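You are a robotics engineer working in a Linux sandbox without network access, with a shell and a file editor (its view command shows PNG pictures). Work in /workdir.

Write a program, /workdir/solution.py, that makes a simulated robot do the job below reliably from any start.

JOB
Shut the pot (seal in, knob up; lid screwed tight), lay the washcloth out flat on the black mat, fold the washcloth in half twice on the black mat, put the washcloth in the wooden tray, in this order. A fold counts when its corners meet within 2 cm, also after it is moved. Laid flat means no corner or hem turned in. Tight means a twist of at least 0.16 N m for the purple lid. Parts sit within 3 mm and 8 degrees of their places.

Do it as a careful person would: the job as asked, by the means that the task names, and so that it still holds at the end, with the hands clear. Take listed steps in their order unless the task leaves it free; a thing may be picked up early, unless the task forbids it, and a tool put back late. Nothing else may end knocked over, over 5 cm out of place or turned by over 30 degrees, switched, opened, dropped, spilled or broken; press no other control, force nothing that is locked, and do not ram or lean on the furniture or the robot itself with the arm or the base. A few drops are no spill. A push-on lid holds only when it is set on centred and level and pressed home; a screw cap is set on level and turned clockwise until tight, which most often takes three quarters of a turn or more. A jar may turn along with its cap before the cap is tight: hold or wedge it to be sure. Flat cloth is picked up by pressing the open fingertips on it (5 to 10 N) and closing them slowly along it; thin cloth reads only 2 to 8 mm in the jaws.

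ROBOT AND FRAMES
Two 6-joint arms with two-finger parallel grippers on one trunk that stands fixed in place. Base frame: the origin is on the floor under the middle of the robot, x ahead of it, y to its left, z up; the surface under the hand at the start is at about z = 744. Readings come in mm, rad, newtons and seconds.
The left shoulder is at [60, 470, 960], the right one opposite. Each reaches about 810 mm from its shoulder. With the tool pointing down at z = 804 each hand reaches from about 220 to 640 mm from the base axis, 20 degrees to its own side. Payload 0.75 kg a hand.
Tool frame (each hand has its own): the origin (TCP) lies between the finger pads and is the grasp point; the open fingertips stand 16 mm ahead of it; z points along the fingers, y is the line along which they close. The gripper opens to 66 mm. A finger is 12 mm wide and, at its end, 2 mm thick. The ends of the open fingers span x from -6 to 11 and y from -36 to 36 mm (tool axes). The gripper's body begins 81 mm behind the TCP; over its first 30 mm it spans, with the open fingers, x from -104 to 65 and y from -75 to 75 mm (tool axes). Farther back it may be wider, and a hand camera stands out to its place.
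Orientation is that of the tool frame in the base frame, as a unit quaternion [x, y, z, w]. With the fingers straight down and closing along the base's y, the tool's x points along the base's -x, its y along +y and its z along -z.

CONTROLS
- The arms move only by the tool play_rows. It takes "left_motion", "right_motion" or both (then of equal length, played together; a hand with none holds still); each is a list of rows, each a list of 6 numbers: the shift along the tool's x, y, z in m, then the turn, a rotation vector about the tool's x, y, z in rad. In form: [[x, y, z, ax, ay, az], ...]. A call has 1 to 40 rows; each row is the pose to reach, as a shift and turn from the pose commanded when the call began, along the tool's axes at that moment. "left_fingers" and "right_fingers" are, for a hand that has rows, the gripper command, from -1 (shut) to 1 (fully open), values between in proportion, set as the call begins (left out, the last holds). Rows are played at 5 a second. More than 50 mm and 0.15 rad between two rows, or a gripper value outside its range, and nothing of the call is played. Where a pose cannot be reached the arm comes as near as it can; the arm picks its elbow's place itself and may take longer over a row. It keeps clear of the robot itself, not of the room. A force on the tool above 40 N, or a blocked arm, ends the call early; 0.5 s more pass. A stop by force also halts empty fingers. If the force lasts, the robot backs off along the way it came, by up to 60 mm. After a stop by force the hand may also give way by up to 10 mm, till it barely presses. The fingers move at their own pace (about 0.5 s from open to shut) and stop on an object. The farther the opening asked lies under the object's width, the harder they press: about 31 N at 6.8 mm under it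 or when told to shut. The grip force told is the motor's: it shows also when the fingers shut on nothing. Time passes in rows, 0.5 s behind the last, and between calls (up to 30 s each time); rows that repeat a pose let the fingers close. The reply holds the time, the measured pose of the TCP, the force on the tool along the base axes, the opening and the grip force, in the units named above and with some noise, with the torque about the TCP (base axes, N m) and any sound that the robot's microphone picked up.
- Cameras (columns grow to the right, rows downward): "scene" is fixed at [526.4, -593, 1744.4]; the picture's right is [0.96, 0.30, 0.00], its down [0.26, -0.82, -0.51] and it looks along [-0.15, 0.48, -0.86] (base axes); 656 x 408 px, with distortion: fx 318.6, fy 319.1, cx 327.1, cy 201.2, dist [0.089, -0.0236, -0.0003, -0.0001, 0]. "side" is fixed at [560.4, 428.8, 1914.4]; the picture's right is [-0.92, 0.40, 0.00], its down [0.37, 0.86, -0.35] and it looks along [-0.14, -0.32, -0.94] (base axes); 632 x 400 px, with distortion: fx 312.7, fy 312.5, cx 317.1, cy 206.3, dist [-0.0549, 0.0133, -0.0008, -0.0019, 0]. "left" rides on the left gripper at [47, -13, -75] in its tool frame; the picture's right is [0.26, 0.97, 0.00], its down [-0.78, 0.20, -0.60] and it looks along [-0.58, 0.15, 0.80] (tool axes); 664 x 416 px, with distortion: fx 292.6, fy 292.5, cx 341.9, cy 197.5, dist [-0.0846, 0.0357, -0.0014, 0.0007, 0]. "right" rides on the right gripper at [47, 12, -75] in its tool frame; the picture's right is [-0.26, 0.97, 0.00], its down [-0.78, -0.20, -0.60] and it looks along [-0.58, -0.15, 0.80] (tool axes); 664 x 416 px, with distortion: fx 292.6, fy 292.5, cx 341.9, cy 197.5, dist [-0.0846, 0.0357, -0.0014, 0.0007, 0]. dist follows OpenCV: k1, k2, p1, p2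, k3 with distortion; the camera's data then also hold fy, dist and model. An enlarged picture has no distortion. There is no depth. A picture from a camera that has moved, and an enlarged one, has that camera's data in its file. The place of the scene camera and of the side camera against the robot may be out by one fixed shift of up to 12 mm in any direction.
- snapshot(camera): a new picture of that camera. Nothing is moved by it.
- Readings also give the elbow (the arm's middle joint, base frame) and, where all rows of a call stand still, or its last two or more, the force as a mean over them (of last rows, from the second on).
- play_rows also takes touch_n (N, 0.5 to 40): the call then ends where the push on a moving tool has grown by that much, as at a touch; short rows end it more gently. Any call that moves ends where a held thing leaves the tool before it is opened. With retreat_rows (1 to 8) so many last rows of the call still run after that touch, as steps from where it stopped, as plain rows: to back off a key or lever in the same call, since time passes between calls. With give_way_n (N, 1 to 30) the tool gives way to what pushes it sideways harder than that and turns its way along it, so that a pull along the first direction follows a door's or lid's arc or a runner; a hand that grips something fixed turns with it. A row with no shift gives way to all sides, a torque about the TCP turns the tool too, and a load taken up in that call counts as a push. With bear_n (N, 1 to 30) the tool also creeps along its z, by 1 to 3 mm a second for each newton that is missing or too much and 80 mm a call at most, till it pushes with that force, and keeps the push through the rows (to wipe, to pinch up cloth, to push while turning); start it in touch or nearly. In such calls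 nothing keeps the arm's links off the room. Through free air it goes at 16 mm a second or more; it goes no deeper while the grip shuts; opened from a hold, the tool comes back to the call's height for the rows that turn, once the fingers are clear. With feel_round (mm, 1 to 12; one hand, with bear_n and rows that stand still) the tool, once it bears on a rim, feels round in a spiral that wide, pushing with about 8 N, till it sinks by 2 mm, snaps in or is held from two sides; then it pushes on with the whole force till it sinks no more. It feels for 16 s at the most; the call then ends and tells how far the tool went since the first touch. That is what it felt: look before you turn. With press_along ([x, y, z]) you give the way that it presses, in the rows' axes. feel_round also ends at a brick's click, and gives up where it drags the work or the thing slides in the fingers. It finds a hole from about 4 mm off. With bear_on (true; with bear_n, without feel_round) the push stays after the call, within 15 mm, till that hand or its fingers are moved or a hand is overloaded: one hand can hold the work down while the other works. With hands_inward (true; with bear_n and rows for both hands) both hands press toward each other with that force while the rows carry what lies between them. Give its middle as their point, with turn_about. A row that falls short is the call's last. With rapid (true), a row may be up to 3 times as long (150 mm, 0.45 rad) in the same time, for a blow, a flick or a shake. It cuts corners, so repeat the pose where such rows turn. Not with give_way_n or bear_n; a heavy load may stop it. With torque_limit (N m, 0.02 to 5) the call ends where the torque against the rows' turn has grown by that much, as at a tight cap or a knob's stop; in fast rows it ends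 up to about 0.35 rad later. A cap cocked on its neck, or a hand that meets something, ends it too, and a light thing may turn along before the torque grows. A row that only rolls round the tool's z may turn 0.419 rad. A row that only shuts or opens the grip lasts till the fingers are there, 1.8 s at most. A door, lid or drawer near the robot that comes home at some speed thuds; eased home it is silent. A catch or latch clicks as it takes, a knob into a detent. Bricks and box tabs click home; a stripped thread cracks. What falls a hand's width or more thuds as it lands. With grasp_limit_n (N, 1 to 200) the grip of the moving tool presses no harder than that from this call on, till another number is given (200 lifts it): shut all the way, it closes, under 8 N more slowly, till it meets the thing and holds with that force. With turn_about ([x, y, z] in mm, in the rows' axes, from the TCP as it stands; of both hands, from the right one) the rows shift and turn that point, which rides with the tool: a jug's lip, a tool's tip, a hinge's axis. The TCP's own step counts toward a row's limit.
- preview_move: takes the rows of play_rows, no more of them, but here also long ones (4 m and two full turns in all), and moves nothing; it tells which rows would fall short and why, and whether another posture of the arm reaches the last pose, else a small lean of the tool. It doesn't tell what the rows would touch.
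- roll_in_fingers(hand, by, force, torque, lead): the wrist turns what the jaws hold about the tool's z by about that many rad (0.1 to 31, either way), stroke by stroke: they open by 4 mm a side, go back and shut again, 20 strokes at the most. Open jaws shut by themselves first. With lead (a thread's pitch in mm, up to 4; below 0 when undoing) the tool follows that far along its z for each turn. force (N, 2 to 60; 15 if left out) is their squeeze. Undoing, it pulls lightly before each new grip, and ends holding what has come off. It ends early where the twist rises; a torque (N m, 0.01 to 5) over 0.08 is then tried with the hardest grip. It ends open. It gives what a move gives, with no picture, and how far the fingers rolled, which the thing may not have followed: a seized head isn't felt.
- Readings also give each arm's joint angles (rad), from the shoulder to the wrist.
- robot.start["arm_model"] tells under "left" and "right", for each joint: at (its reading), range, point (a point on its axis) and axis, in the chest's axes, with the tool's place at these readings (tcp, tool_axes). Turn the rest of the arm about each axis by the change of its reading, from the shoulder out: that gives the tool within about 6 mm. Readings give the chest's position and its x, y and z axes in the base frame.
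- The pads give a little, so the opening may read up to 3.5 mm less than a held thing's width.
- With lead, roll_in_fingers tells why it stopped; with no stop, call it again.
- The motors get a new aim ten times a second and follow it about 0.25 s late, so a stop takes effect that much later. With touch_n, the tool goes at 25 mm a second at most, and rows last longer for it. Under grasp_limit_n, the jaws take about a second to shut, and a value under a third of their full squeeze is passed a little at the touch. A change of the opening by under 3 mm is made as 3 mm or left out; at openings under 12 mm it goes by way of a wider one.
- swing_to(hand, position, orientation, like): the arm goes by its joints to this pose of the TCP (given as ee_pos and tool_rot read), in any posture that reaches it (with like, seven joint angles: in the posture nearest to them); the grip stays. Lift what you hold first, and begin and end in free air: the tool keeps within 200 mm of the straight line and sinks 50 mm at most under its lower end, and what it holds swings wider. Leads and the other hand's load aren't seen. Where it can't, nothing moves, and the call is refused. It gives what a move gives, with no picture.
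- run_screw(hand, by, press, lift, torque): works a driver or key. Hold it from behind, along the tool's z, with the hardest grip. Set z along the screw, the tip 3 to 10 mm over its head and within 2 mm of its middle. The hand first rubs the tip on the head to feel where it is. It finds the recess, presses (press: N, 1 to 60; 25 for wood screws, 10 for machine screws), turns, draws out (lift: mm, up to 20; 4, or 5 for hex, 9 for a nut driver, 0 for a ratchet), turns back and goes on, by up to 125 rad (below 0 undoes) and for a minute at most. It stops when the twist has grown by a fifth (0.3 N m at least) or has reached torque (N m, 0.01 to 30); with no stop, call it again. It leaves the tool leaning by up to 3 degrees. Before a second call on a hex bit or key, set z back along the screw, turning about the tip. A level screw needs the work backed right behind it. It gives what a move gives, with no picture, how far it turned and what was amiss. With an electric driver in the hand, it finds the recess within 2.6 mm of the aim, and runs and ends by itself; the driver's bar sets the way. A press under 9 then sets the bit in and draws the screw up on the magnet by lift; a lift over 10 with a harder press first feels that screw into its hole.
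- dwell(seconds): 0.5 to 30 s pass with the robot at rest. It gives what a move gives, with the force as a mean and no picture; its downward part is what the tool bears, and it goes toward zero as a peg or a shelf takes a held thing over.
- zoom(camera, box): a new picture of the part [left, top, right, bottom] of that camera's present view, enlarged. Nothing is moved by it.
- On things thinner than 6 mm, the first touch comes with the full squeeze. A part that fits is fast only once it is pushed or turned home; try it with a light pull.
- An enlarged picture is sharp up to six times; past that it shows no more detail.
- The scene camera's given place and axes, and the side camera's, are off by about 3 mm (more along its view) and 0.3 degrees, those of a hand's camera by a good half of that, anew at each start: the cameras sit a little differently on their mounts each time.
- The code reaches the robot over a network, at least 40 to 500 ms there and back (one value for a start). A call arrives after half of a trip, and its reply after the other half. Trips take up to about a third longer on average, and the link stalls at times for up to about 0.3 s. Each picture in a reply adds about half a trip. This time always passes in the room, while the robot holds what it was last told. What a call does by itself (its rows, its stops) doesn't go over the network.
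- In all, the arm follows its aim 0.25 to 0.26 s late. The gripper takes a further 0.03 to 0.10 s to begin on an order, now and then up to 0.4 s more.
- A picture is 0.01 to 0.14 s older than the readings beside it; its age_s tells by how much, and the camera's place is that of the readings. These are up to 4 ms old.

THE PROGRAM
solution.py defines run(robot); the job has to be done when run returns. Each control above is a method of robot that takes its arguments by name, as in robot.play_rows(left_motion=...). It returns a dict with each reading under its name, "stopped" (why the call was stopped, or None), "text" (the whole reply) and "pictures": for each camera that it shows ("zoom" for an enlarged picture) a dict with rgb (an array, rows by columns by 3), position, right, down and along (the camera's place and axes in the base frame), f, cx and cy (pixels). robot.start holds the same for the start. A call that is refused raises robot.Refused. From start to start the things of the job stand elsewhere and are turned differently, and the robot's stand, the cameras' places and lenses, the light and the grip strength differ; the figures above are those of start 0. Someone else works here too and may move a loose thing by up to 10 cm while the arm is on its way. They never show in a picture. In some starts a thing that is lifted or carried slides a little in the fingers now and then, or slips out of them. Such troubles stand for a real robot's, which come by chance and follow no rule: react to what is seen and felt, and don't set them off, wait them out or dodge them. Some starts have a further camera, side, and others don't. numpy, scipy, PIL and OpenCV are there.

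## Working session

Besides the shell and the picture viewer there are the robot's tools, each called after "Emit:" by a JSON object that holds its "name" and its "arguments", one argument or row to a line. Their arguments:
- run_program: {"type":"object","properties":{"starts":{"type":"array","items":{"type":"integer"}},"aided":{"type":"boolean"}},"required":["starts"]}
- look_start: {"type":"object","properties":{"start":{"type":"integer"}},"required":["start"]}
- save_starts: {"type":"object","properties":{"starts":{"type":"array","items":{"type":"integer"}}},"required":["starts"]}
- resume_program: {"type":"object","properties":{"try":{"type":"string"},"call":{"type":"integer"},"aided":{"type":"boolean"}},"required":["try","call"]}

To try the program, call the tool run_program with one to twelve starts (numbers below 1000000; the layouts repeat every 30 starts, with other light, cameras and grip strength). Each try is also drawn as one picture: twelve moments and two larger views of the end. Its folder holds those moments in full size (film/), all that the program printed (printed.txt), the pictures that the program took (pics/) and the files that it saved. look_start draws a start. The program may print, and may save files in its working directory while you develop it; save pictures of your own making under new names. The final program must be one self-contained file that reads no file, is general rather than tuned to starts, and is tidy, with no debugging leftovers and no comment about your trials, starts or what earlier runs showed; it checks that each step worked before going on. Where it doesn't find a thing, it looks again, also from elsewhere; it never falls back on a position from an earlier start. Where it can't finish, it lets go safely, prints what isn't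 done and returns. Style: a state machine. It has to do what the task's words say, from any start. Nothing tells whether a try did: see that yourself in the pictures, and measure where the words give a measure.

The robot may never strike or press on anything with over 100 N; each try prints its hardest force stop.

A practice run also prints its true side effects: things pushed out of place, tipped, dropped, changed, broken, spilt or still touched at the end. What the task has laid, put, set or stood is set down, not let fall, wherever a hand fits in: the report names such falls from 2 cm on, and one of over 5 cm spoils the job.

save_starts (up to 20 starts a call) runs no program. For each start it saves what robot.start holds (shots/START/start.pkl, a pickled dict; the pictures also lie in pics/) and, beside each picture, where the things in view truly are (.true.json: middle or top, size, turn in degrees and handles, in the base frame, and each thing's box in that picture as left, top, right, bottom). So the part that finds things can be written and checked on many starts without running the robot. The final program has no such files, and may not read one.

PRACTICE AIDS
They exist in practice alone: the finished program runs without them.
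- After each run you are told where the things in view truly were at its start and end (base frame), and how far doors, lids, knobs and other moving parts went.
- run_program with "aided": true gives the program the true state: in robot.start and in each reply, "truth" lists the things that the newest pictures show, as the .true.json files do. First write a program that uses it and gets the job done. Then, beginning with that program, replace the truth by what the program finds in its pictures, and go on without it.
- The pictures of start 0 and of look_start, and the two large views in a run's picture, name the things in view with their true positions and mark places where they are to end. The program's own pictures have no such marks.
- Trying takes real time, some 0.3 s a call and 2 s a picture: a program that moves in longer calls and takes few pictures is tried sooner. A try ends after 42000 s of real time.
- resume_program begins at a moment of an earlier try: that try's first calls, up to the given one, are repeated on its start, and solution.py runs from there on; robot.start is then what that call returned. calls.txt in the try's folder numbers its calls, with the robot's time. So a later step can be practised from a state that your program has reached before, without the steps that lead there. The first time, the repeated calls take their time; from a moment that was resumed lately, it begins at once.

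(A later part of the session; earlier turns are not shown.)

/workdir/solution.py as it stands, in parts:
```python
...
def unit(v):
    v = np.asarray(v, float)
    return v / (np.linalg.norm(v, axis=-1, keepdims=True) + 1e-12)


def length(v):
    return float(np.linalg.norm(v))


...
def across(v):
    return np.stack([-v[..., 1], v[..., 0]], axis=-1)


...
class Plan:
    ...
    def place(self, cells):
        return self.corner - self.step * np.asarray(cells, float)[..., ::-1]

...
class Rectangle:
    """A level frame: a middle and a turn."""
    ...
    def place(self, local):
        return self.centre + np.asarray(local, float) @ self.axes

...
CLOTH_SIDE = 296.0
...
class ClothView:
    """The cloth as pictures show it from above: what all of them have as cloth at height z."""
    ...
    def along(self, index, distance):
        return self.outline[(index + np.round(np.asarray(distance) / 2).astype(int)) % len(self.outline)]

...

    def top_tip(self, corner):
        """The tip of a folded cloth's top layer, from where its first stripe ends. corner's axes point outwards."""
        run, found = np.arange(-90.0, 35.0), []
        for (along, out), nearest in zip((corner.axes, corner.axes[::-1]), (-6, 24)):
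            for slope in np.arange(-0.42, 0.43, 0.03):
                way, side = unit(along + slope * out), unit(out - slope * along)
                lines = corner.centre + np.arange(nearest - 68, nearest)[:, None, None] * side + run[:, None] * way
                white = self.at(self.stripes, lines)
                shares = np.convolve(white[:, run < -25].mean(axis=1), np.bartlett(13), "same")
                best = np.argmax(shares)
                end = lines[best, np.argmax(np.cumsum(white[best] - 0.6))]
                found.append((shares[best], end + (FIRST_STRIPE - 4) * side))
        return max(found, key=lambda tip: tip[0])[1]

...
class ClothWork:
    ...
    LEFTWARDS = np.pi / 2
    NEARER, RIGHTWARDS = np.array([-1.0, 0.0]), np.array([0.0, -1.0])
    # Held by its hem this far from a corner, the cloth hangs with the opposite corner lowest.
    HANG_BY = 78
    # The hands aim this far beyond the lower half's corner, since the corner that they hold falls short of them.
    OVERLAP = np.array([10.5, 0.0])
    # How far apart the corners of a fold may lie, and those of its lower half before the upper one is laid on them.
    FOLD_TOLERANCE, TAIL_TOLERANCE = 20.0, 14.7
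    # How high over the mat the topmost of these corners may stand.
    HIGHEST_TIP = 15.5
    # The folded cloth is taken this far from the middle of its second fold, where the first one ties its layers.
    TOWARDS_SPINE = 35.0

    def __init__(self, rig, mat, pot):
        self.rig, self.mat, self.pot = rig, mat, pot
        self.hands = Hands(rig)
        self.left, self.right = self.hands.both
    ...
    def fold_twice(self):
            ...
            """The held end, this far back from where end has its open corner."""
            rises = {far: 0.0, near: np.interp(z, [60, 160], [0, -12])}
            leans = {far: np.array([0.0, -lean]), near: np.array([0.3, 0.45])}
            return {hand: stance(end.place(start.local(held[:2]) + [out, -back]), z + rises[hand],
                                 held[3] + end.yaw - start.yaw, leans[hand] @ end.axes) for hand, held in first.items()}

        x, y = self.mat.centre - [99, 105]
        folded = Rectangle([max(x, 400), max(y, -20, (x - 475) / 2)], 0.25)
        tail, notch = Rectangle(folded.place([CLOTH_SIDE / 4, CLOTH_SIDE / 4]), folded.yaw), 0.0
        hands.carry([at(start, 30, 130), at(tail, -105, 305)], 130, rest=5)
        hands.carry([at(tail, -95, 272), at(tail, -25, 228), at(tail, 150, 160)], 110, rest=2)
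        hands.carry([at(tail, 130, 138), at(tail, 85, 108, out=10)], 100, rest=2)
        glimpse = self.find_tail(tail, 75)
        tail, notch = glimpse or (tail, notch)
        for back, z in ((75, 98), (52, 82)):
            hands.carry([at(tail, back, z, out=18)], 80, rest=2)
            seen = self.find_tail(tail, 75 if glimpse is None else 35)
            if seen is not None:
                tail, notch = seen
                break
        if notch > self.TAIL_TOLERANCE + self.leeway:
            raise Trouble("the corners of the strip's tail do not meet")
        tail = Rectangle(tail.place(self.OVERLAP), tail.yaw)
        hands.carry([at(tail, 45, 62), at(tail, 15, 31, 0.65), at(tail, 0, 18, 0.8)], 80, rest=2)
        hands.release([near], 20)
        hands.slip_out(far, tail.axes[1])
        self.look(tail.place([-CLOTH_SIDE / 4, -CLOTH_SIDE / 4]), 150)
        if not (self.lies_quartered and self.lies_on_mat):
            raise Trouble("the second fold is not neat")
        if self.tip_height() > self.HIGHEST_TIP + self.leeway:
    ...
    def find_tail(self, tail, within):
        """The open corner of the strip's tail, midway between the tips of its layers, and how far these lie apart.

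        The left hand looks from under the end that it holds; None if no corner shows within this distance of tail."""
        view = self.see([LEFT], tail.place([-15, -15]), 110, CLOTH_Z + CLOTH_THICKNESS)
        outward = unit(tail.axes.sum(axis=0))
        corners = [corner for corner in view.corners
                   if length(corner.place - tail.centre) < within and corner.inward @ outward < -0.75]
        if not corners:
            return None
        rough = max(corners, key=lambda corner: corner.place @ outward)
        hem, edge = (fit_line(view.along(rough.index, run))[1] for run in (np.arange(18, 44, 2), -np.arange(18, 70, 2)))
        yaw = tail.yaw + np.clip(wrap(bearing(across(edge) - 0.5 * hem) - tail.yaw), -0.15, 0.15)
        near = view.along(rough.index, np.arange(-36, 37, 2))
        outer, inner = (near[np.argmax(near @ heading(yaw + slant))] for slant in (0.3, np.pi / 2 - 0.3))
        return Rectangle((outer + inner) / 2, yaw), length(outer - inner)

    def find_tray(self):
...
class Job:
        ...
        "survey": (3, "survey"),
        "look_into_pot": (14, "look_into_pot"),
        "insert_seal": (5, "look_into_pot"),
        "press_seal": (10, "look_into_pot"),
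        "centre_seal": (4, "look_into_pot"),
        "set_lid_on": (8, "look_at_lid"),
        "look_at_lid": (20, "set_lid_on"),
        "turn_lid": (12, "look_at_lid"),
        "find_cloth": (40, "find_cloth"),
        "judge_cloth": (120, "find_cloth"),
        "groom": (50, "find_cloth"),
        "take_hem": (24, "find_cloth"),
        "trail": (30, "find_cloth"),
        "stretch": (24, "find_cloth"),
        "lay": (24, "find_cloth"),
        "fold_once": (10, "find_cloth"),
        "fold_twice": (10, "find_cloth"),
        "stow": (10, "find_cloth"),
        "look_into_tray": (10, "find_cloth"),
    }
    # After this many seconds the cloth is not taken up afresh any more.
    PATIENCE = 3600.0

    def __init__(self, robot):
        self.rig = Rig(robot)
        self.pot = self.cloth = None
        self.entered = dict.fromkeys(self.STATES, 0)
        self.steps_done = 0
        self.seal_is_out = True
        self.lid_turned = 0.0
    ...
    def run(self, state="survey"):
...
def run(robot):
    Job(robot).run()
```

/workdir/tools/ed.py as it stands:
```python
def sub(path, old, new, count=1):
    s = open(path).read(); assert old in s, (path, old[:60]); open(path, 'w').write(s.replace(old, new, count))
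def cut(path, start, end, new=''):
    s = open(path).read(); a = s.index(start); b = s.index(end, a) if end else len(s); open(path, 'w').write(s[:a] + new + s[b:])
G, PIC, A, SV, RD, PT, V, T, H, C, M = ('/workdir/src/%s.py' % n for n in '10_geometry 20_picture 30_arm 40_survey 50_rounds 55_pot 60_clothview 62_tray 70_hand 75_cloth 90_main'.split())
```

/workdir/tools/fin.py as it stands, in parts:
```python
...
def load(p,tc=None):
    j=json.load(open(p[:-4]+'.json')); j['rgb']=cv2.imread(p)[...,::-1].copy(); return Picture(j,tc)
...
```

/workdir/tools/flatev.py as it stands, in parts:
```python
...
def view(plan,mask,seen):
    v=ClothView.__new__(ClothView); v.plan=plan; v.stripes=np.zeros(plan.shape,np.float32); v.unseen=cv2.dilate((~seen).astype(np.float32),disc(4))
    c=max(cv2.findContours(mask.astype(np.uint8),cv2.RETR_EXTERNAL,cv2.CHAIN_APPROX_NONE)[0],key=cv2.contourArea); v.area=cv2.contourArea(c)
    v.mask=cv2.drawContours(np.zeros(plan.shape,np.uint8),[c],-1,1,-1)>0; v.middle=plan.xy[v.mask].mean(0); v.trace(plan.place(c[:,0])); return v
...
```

```bash
cd /workdir && PYTHONPATH=tools python3 - <<'E'
from ed import *
sub(V,'''    def top_tip(self, corner):
''','''    def dent(self, corner):
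        """How deep the outline caves in beside a corner, as it does where the tip of another layer peeps out."""
        runs = (self.along(corner.index, np.sort(way * np.arange(2, reach, 2)))
                for way in (1, -1) for reach in range(17, 36, 2))
        return max(((run - run[0]) @ across(unit(run[-1] - run[0]))).max() for run in runs)

    def top_tip(self, corner):
''')
sub(C,'''    # How high over the mat the topmost''','''    # A deeper dent in the outline beside those of the lower half is the tip of a layer that has fallen short.
    DEEPEST_DENT = 1.3
    # How high over the mat the topmost''')
sub(C,"# How high over the mat the topmost of these corners may stand.","# How high over the mat the topmost corner may stand.")
sub(C,"tail, notch = Rectangle(folded.place([CLOTH_SIDE / 4, CLOTH_SIDE / 4]), folded.yaw), 0.0","tail, meet = Rectangle(folded.place([CLOTH_SIDE / 4, CLOTH_SIDE / 4]), folded.yaw), True")
sub(C,"tail, notch = glimpse or (tail, notch)","tail, meet = glimpse or (tail, meet)")
sub(C,"tail, notch = seen","tail, meet = seen")
sub(C,"        if notch > self.TAIL_TOLERANCE + self.leeway:\n","        if not meet:\n")
sub(C,"midway between the tips of its layers, and how far these lie apart.","midway between the tips of its layers, and whether these meet.")
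sub(C,'''        return Rectangle((outer + inner) / 2, yaw), length(outer - inner)
''','''        meet = (length(outer - inner) <= self.TAIL_TOLERANCE + self.leeway
                and view.dent(rough) <= self.DEEPEST_DENT + 0.1 * self.leeway)
        return Rectangle((outer + inner) / 2, yaw), meet
''')
for a,b in (('"find_cloth": (40,','"find_cloth": (70,'),('"judge_cloth": (120,','"judge_cloth": (200,'),('"groom": (50,','"groom": (80,'),('"trail": (30,','"trail": (50,'),('"stretch": (24,','"stretch": (40,'),('"lay": (24,','"lay": (40,'),('"fold_once": (10,','"fold_once": (16,'),('"fold_twice": (10,','"fold_twice": (16,')):
    sub(M,a,b)
sub(M,"PATIENCE = 3600.0","PATIENCE = 7200.0")
E
./build && python3 tools/lint.py | tail -1; grep -n "notch" solution.py; cp solution.py final_260.py; cp -r src src_ctx30c
python3 - <<'E'
import pickle,numpy as np,types,solution as S
D=pickle.load(open('/tmp/tla.pkl','rb'))+pickle.load(open('/tmp/tlb.pkl','rb'))
names,V=pickle.load(open('/tmp/tlv.pkl','rb')); T=dict(names); r={}
for q in D:
    v=S.ClothView.__new__(S.ClothView); v.outline=q['outline']; r[q['k']]=v.dent(types.SimpleNamespace(index=q['index']))
print('TP',sum(r[k]>1.3 for k in T if T[k]>=17),'FP',sum(r[k]>1.3 for k in T if T[k]<17),{k:round(r[k],2) for k in ('258_1013','258_1023','259_1024','259_1030','259_1031')})
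E
for d in runs/259_*; do echo -n "$(tail -1 $d/calls.txt | cut -d' ' -f2 | cut -d. -f1)/$(stat -c %y $d/printed.txt | cut -c12-16) "; done; stat -c %y $d/solution.py
```

```text
2364 solution.py
undefined set() long []
TP 12 FP 9 {'258_1013': np.float64(1.5), '258_1023': np.float64(2.42), '259_1024': np.float64(1.8), '259_1030': np.float64(2.93), '259_1031': np.float64(1.49)}
2162/08:04 1029/07:12 1236/07:21 920/07:04 855/06:57 593/06:43 1185/07:18 1122/07:13 1598/07:32 528/06:45 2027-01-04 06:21:19.196489026 +0000
```

```bash
cd /workdir && sed 's/PATIENCE = 7200.0/PATIENCE = 1050.0/' final_260.py > solution.py && diff final_260.py solution.py; python3 -c "import solution" && diff final_259.py final_260.py
```

```text
2200c2200
<     PATIENCE = 7200.0
---
>     PATIENCE = 1050.0
1251a1252,1257
>     def dent(self, corner):
>         """How deep the outline caves in beside a corner, as it does where the tip of another layer peeps out."""
>         runs = (self.along(corner.index, np.sort(way * np.arange(2, reach, 2)))
>                 for way in (1, -1) for reach in range(17, 36, 2))
>         return max(((run - run[0]) @ across(unit(run[-1] - run[0]))).max() for run in runs)
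> 
1655c1661,1663
<     # How high over the mat the topmost of these corners may stand.
---
>     # A deeper dent in the outline beside those of the lower half is the tip of a layer that has fallen short.
>     DEEPEST_DENT = 1.3
>     # How high over the mat the topmost corner may stand.
2034c2042
<         tail, notch = Rectangle(folded.place([CLOTH_SIDE / 4, CLOTH_SIDE / 4]), folded.yaw), 0.0
---
>         tail, meet = Rectangle(folded.place([CLOTH_SIDE / 4, CLOTH_SIDE / 4]), folded.yaw), True
2039c2047
<         tail, notch = glimpse or (tail, notch)
---
>         tail, meet = glimpse or (tail, meet)
2044c2052
<                 tail, notch = seen
---
>                 tail, meet = seen
2046c2054
<         if notch > self.TAIL_TOLERANCE + self.leeway:
---
>         if not meet:
2076c2084
<         """The open corner of the strip's tail, midway between the tips of its layers, and how far these lie apart.
---
>         """The open corner of the strip's tail, midway between the tips of its layers, and whether these meet.
2090c2098,2100
<         return Rectangle((outer + inner) / 2, yaw), length(outer - inner)
---
>         meet = (length(outer - inner) <= self.TAIL_TOLERANCE + self.leeway
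>                 and view.dent(rough) <= self.DEEPEST_DENT + 0.1 * self.leeway)
>         return Rectangle((outer + inner) / 2, yaw), meet
2177,2179c2187,2189
<         "find_cloth": (40, "find_cloth"),
<         "judge_cloth": (120, "find_cloth"),
<         "groom": (50, "find_cloth"),
---
>         "find_cloth": (70, "find_cloth"),
>         "judge_cloth": (200, "find_cloth"),
>         "groom": (80, "find_cloth"),
2181,2185c2191,2195
<         "trail": (30, "find_cloth"),
<         "stretch": (24, "find_cloth"),
<         "lay": (24, "find_cloth"),
<         "fold_once": (10, "find_cloth"),
<         "fold_twice": (10, "find_cloth"),
---
>         "trail": (50, "find_cloth"),
>         "stretch": (40, "find_cloth"),
>         "lay": (40, "find_cloth"),
>         "fold_once": (16, "find_cloth"),
>         "fold_twice": (16, "find_cloth"),
2190c2200
<     PATIENCE = 3600.0
---
>     PATIENCE = 7200.0
```

Emit:
{"name": "run_program", "arguments": {
  "starts": [1034,1035,1036,1037,1038,1039,1040,1041,1042,1043],
  "aided": false
}}

```text
start 1034: the program ran to its end; ended at 1093 s after 554 calls; force stops 1, the hardest at 41 N; side effects: none; picture: runs/260_start1034/film.png
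truly, at the start (base frame, mm): body butter pot middle [339.0, 327.0, 766.0], turned -68.0 degrees; white seal middle [357.0, 444.0, 746.0], turned 83.0 degrees; purple lid middle [335.0, 545.0, 750.0], turned -18.0 degrees; washcloth middle [546.0, 432.0, 762.0], its own corners [[562.0, 430.0, 741.0], [601.0, 344.0, 741.0], [467.0, 466.0, 741.0], [480.0, 557.0, 742.0]], 26% lying open; black mat top [490.0, 50.0, 744.0], turned -90.0 degrees; cloth tray top [463.0, -355.0, 746.0], turned -90.0 degrees
truly, at the end (base frame, mm): body butter pot middle [383.0, 380.0, 766.0], turned -76.0 degrees; white seal middle [382.0, 380.0, 792.0], turned 69.0 degrees; purple lid middle [383.0, 380.0, 793.0], turned -161.0 degrees; washcloth middle [377.0, 8.0, 752.0], its own corners [[380.0, -173.0, 753.0], [394.0, 23.0, 749.0], [429.0, 134.0, 770.0], [491.0, 94.0, 753.0]], 43% lying open; black mat top [490.0, 50.0, 744.0], turned -90.0 degrees; cloth tray top [463.0, -355.0, 746.0], turned -90.0 degrees; wooden tray middle [463.0, -355.0, 754.0], turned -90.0 degrees
fold_twice: the corners of the strip's tail do not meet
fold_twice: the corners of the strip's tail do not meet
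Not done: lay the washcloth flat; fold the washcloth twice; put the washcloth in the tray

start 1035: the program ran to its end; ended at 1209 s after 547 calls; force stops 0; side effects: none; picture: runs/260_start1035/film.png
truly, at the start (base frame, mm): body butter pot middle [352.0, 399.0, 766.0], turned -26.0 degrees; white seal middle [276.0, 403.0, 746.0], turned 6.0 degrees; purple lid middle [342.0, 508.0, 750.0], turned 153.0 degrees; washcloth middle [564.0, 402.0, 757.0], its own corners [[608.0, 405.0, 745.0], [610.0, 311.0, 741.0], [512.0, 449.0, 741.0], [533.0, 547.0, 742.0]], 31% lying open; black mat top [490.0, 50.0, 744.0], turned -90.0 degrees; cloth tray top [571.0, -327.0, 746.0], turned -93.0 degrees
truly, at the end (base frame, mm): body butter pot middle [345.0, 398.0, 766.0], turned -39.0 degrees; white seal middle [345.0, 398.0, 792.0], turned -14.0 degrees; purple lid middle [345.0, 398.0, 793.0], turned 15.0 degrees; washcloth middle [399.0, -3.0, 749.0], its own corners [[450.0, 81.0, 767.0], [458.0, 70.0, 760.0], [438.0, 82.0, 749.0], [455.0, 79.0, 753.0]], 26% lying open; black mat top [490.0, 50.0, 744.0], turned -90.0 degrees; cloth tray top [571.0, -327.0, 746.0], turned -93.0 degrees; wooden tray middle [571.0, -327.0, 754.0], turned -93.0 degrees
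fold_twice: the corners of the strip's tail do not meet
fold_twice: a corner of the folded cloth stands up
Not done: lay the washcloth flat; fold the washcloth twice; put the washcloth in the tray

start 1036: the program ran to its end; ended at 852 s after 443 calls; force stops 0; side effects: none; picture: runs/260_start1036/film.png
truly, at the start (base frame, mm): body butter pot middle [360.0, 265.0, 766.0], turned 18.0 degrees; white seal middle [435.0, 355.0, 746.0], turned 178.0 degrees; purple lid middle [430.0, 463.0, 750.0], turned 1.0 degrees; washcloth middle [623.0, 392.0, 761.0], its own corners [[649.0, 413.0, 741.0], [705.0, 320.0, 741.0], [535.0, 403.0, 742.0], [574.0, 491.0, 743.0]], 27% lying open; black mat top [540.0, 0.0, 744.0], turned -90.0 degrees; cloth tray top [538.0, -396.0, 746.0], turned -96.0 degrees
truly, at the end (base frame, mm): body butter pot middle [363.0, 273.0, 766.0], turned -49.0 degrees; white seal middle [363.0, 273.0, 792.0], turned 93.0 degrees; purple lid middle [363.0, 273.0, 793.0], turned 157.0 degrees; washcloth middle [482.0, -388.0, 750.0], its own corners [[549.0, -317.0, 749.0], [554.0, -327.0, 748.0], [550.0, -316.0, 759.0], [548.0, -313.0, 750.0]], 25% lying open; black mat top [540.0, 0.0, 744.0], turned -90.0 degrees; cloth tray top [538.0, -396.0, 746.0], turned -96.0 degrees; wooden tray middle [538.0, -396.0, 754.0], turned -96.0 degrees
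fold_twice: the second fold is not neat
Done.

start 1037: the program ran to its end; ended at 481 s after 255 calls; force stops 0; side effects: none; picture: runs/260_start1037/film.png
truly, at the start (base frame, mm): body butter pot middle [381.0, 340.0, 766.0], turned 1.0 degrees; white seal middle [367.0, 270.0, 746.0], turned -107.0 degrees; purple lid middle [412.0, 439.0, 750.0], turned 103.0 degrees; washcloth middle [634.0, 390.0, 760.0], its own corners [[635.0, 375.0, 741.0], [657.0, 295.0, 741.0], [556.0, 441.0, 741.0], [628.0, 523.0, 742.0]], 27% lying open; black mat top [540.0, 0.0, 744.0], turned -90.0 degrees; cloth tray top [494.0, -378.0, 746.0], turned -89.0 degrees
truly, at the end (base frame, mm): body butter pot middle [371.0, 342.0, 766.0], turned -27.0 degrees; white seal middle [371.0, 342.0, 792.0], turned -101.0 degrees; purple lid middle [371.0, 342.0, 793.0], turned -30.0 degrees; washcloth middle [470.0, -376.0, 750.0], its own corners [[531.0, -300.0, 748.0], [532.0, -294.0, 748.0], [533.0, -297.0, 752.0], [532.0, -304.0, 747.0]], 26% lying open; black mat top [540.0, 0.0, 744.0], turned -90.0 degrees; cloth tray top [494.0, -378.0, 746.0], turned -89.0 degrees; wooden tray middle [494.0, -378.0, 754.0], turned -89.0 degrees
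Done.

start 1038: the program ran to its end; ended at 645 s after 338 calls; force stops 0; side effects: none; picture: runs/260_start1038/film.png
truly, at the start (base frame, mm): body butter pot middle [393.0, 372.0, 766.0], turned 174.0 degrees; white seal middle [311.0, 407.0, 746.0], turned -19.0 degrees; purple lid middle [384.0, 592.0, 750.0], turned 67.0 degrees; washcloth middle [586.0, 395.0, 757.0], its own corners [[632.0, 392.0, 747.0], [614.0, 311.0, 741.0], [535.0, 452.0, 741.0], [576.0, 545.0, 751.0]], 28% lying open; black mat top [490.0, 50.0, 744.0], turned -90.0 degrees; cloth tray top [479.0, -324.0, 746.0], turned -91.0 degrees
truly, at the end (base frame, mm): body butter pot middle [380.0, 371.0, 766.0], turned 114.0 degrees; white seal middle [379.0, 372.0, 792.0], turned -81.0 degrees; purple lid middle [380.0, 371.0, 793.0], turned -112.0 degrees; washcloth middle [421.0, -326.0, 750.0], its own corners [[482.0, -251.0, 748.0], [483.0, -256.0, 747.0], [484.0, -246.0, 759.0], [483.0, -243.0, 748.0]], 26% lying open; black mat top [490.0, 50.0, 744.0], turned -90.0 degrees; cloth tray top [479.0, -324.0, 746.0], turned -91.0 degrees; wooden tray middle [479.0, -324.0, 754.0], turned -91.0 degrees
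set_lid_on: the lid does not sit level on the neck
look_at_lid: the capped pot was not found within reach
set_lid_on: the lid does not sit level on the neck
look_at_lid: the capped pot was not found within reach
Done.

start 1039: the program ran to its end; ended at 448 s after 241 calls; force stops 0; side effects: none; picture: runs/260_start1039/film.png
truly, at the start (base frame, mm): body butter pot middle [336.0, 286.0, 766.0], turned 176.0 degrees; white seal middle [451.0, 560.0, 746.0], turned 86.0 degrees; purple lid middle [317.0, 384.0, 750.0], turned -173.0 degrees; washcloth middle [551.0, 314.0, 756.0], its own corners [[587.0, 313.0, 741.0], [618.0, 223.0, 750.0], [498.0, 308.0, 741.0], [502.0, 458.0, 742.0]], 37% lying open; black mat top [490.0, 0.0, 744.0], turned -90.0 degrees; cloth tray top [483.0, -407.0, 746.0], turned -109.0 degrees
truly, at the end (base frame, mm): body butter pot middle [333.0, 287.0, 766.0], turned 166.0 degrees; white seal middle [332.0, 287.0, 792.0], turned 30.0 degrees; purple lid middle [333.0, 287.0, 793.0], turned 78.0 degrees; washcloth middle [422.0, -394.0, 750.0], its own corners [[507.0, -342.0, 752.0], [502.0, -334.0, 750.0], [503.0, -334.0, 753.0], [497.0, -344.0, 759.0]], 27% lying open; black mat top [490.0, 0.0, 744.0], turned -90.0 degrees; cloth tray top [483.0, -409.0, 746.0], turned -109.0 degrees; wooden tray middle [483.0, -409.0, 754.0], turned -109.0 degrees
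Done.

start 1040: the program ran to its end; ended at 1086 s after 519 calls; force stops 0; side effects: none; picture: runs/260_start1040/film.png
truly, at the start (base frame, mm): body butter pot middle [353.0, 337.0, 766.0], turned -120.0 degrees; white seal middle [324.0, 585.0, 746.0], turned 110.0 degrees; purple lid middle [375.0, 496.0, 750.0], turned 164.0 degrees; washcloth middle [572.0, 397.0, 760.0], its own corners [[609.0, 393.0, 747.0], [600.0, 302.0, 741.0], [522.0, 464.0, 741.0], [592.0, 554.0, 747.0]], 29% lying open; black mat top [490.0, 50.0, 744.0], turned -90.0 degrees; cloth tray top [465.0, -347.0, 746.0], turned -88.0 degrees; wooden tray middle [465.0, -347.0, 754.0], turned -88.0 degrees
truly, at the end (base frame, mm): body butter pot middle [348.0, 340.0, 766.0], turned -130.0 degrees; white seal middle [347.0, 340.0, 792.0], turned 51.0 degrees; purple lid middle [348.0, 340.0, 793.0], turned 27.0 degrees; washcloth middle [473.0, -4.0, 745.0], its own corners [[322.0, -151.0, 747.0], [345.0, 130.0, 745.0], [620.0, 141.0, 751.0], [619.0, -150.0, 745.0]], 99% lying open; black mat top [490.0, 50.0, 744.0], turned -90.0 degrees; cloth tray top [465.0, -347.0, 746.0], turned -88.0 degrees; wooden tray middle [465.0, -347.0, 754.0], turned -88.0 degrees
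fold_twice: the corners of the strip's tail do not meet
stretch: the cloth slipped or the hand was stopped
fold_twice: the corners of the strip's tail do not meet
Not done: lay the washcloth flat; fold the washcloth twice; put the washcloth in the tray

start 1041: the program ran to its end; ended at 483 s after 263 calls; force stops 0; side effects: none; picture: runs/260_start1041/film.png
truly, at the start (base frame, mm): body butter pot middle [404.0, 276.0, 766.0], turned -51.0 degrees; white seal middle [300.0, 306.0, 746.0], turned -160.0 degrees; purple lid middle [401.0, 503.0, 750.0], turned -74.0 degrees; washcloth middle [570.0, 361.0, 756.0], its own corners [[605.0, 353.0, 741.0], [632.0, 261.0, 748.0], [499.0, 405.0, 741.0], [556.0, 520.0, 742.0]], 35% lying open; black mat top [490.0, 0.0, 744.0], turned -90.0 degrees; cloth tray top [577.0, -377.0, 746.0], turned -84.0 degrees
truly, at the end (base frame, mm): body butter pot middle [400.0, 277.0, 766.0], turned -57.0 degrees; white seal middle [400.0, 277.0, 792.0], turned -161.0 degrees; purple lid middle [400.0, 277.0, 793.0], turned 162.0 degrees; washcloth middle [518.0, -384.0, 750.0], its own corners [[574.0, -302.0, 748.0], [576.0, -306.0, 747.0], [573.0, -301.0, 754.0], [571.0, -296.0, 749.0]], 26% lying open; black mat top [490.0, 0.0, 744.0], turned -90.0 degrees; cloth tray top [577.0, -378.0, 746.0], turned -83.0 degrees; wooden tray middle [577.0, -378.0, 754.0], turned -83.0 degrees
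Done.

start 1042: the program ran to its end; ended at 1243 s after 651 calls; force stops 0; side effects: none; picture: runs/260_start1042/film.png
truly, at the start (base frame, mm): body butter pot middle [357.0, 288.0, 766.0], turned -29.0 degrees; white seal middle [347.0, 376.0, 746.0], turned 119.0 degrees; purple lid middle [338.0, 474.0, 750.0], turned -164.0 degrees; washcloth middle [580.0, 389.0, 765.0], its own corners [[588.0, 390.0, 741.0], [598.0, 290.0, 750.0], [532.0, 437.0, 741.0], [555.0, 515.0, 741.0]], 24% lying open; black mat top [490.0, 0.0, 744.0], turned -90.0 degrees; cloth tray top [558.0, -395.0, 746.0], turned -100.0 degrees
truly, at the end (base frame, mm): body butter pot middle [349.0, 293.0, 766.0], turned -40.0 degrees; white seal middle [349.0, 294.0, 792.0], turned 94.0 degrees; purple lid middle [349.0, 293.0, 793.0], turned 69.0 degrees; washcloth middle [496.0, -387.0, 751.0], its own corners [[566.0, -318.0, 747.0], [557.0, -309.0, 749.0], [559.0, -309.0, 750.0], [553.0, -310.0, 752.0]], 26% lying open; black mat top [490.0, 0.0, 744.0], turned -90.0 degrees; cloth tray top [557.0, -398.0, 746.0], turned -99.0 degrees; wooden tray middle [557.0, -398.0, 754.0], turned -99.0 degrees
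fold_twice: the corners of the strip's tail do not meet
look_into_tray: the folds have come apart
trail: the cloth does not hang from the hand
fold_twice: the corners of the strip's tail do not meet
Done.

start 1043: the program ran to its end; ended at 1198 s after 597 calls; force stops 0; side effects: none; picture: runs/260_start1043/film.png
truly, at the start (base frame, mm): body butter pot middle [316.0, 413.0, 766.0], turned -118.0 degrees; white seal middle [238.0, 442.0, 746.0], turned -86.0 degrees; purple lid middle [277.0, 526.0, 750.0], turned -117.0 degrees; washcloth middle [508.0, 464.0, 760.0], its own corners [[530.0, 458.0, 741.0], [565.0, 387.0, 741.0], [420.0, 462.0, 742.0], [456.0, 606.0, 743.0]], 32% lying open; black mat top [440.0, 100.0, 744.0], turned -90.0 degrees; cloth tray top [457.0, -309.0, 746.0], turned -98.0 degrees; wooden tray middle [457.0, -309.0, 754.0], turned -98.0 degrees
truly, at the end (base frame, mm): body butter pot middle [309.0, 411.0, 766.0], turned -123.0 degrees; white seal middle [308.0, 412.0, 792.0], turned -94.0 degrees; purple lid middle [309.0, 411.0, 793.0], turned 102.0 degrees; washcloth middle [405.0, 48.0, 746.0], its own corners [[469.0, 195.0, 752.0], [472.0, 195.0, 745.0], [473.0, -100.0, 745.0], [475.0, -96.0, 746.0]], 50% lying open; black mat top [440.0, 100.0, 744.0], turned -90.0 degrees; cloth tray top [457.0, -309.0, 746.0], turned -98.0 degrees; wooden tray middle [457.0, -309.0, 754.0], turned -98.0 degrees
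fold_twice: the corners of the strip's tail do not meet
fold_twice: the corners of the strip's tail do not meet
fold_twice: the cloth slipped or the hand was stopped
Not done: lay the washcloth flat; fold the washcloth twice; put the washcloth in the tray
```

```bash
cd /workdir && cp solution.py tested_260.py && cp final_260.py solution.py
```

```text
(no output)
```

```bash
cd /workdir && diff tested_260.py solution.py; python3 -c "import solution; print('imports')"; grep -c "DEV\|open(" solution.py; python3 - <<'E'
import numpy as np,cv2
E={1036:[[549,-317,749],[554,-327,748],[550,-316,759],[548,-313,750]],1037:[[531,-300,748],[532,-294,748],[533,-297,752],[532,-304,747]],1038:[[482,-251,748],[483,-256,747],[484,-246,759],[483,-243,748]],1039:[[507,-342,752],[502,-334,750],[503,-334,753],[497,-344,759]],1041:[[574,-302,748],[576,-306,747],[573,-301,754],[571,-296,749]],1042:[[566,-318,747],[557,-309,749],[559,-309,750],[553,-310,752]]}
for k,c in E.items():
    c=np.array(c,float); print(k,round(np.linalg.norm(c[:,None]-c,axis=2).max(),1),end='; ')
ims=[]
for s in range(1034,1044):
    im=cv2.resize(cv2.imread(f'runs/260_start{s}/film.png')[600:,:640],(384,240)); cv2.putText(im,str(s),(4,18),0,.6,(0,0,255),2); ims.append(im)
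cv2.imwrite('viz/e5.png',np.vstack([np.hstack(ims[:5]),np.hstack(ims[5:])]))
E
```

```text
2200c2200
<     PATIENCE = 1050.0
---
>     PATIENCE = 7200.0
imports
0
1036 16.1; 1037 10.0; 1038 15.7; 1039 14.4; 1041 11.4; 1042 16.1; 
```

View /workdir/viz/e5.png

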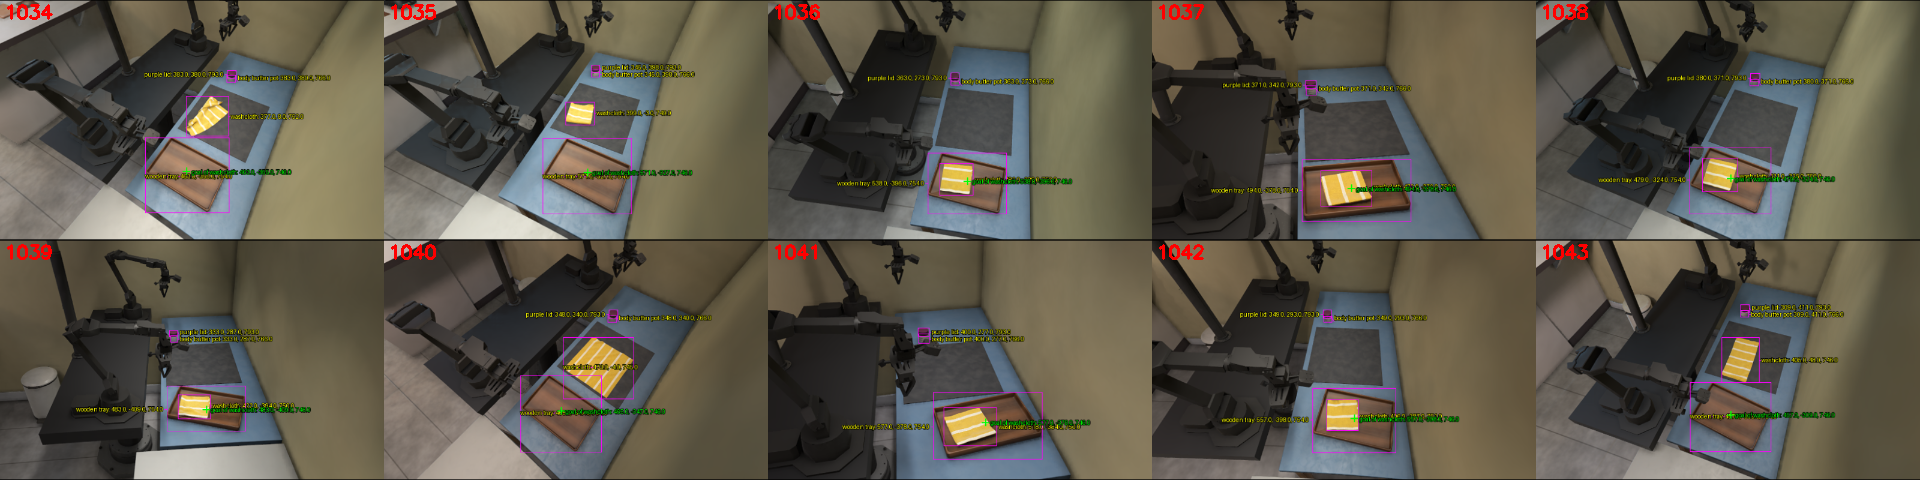

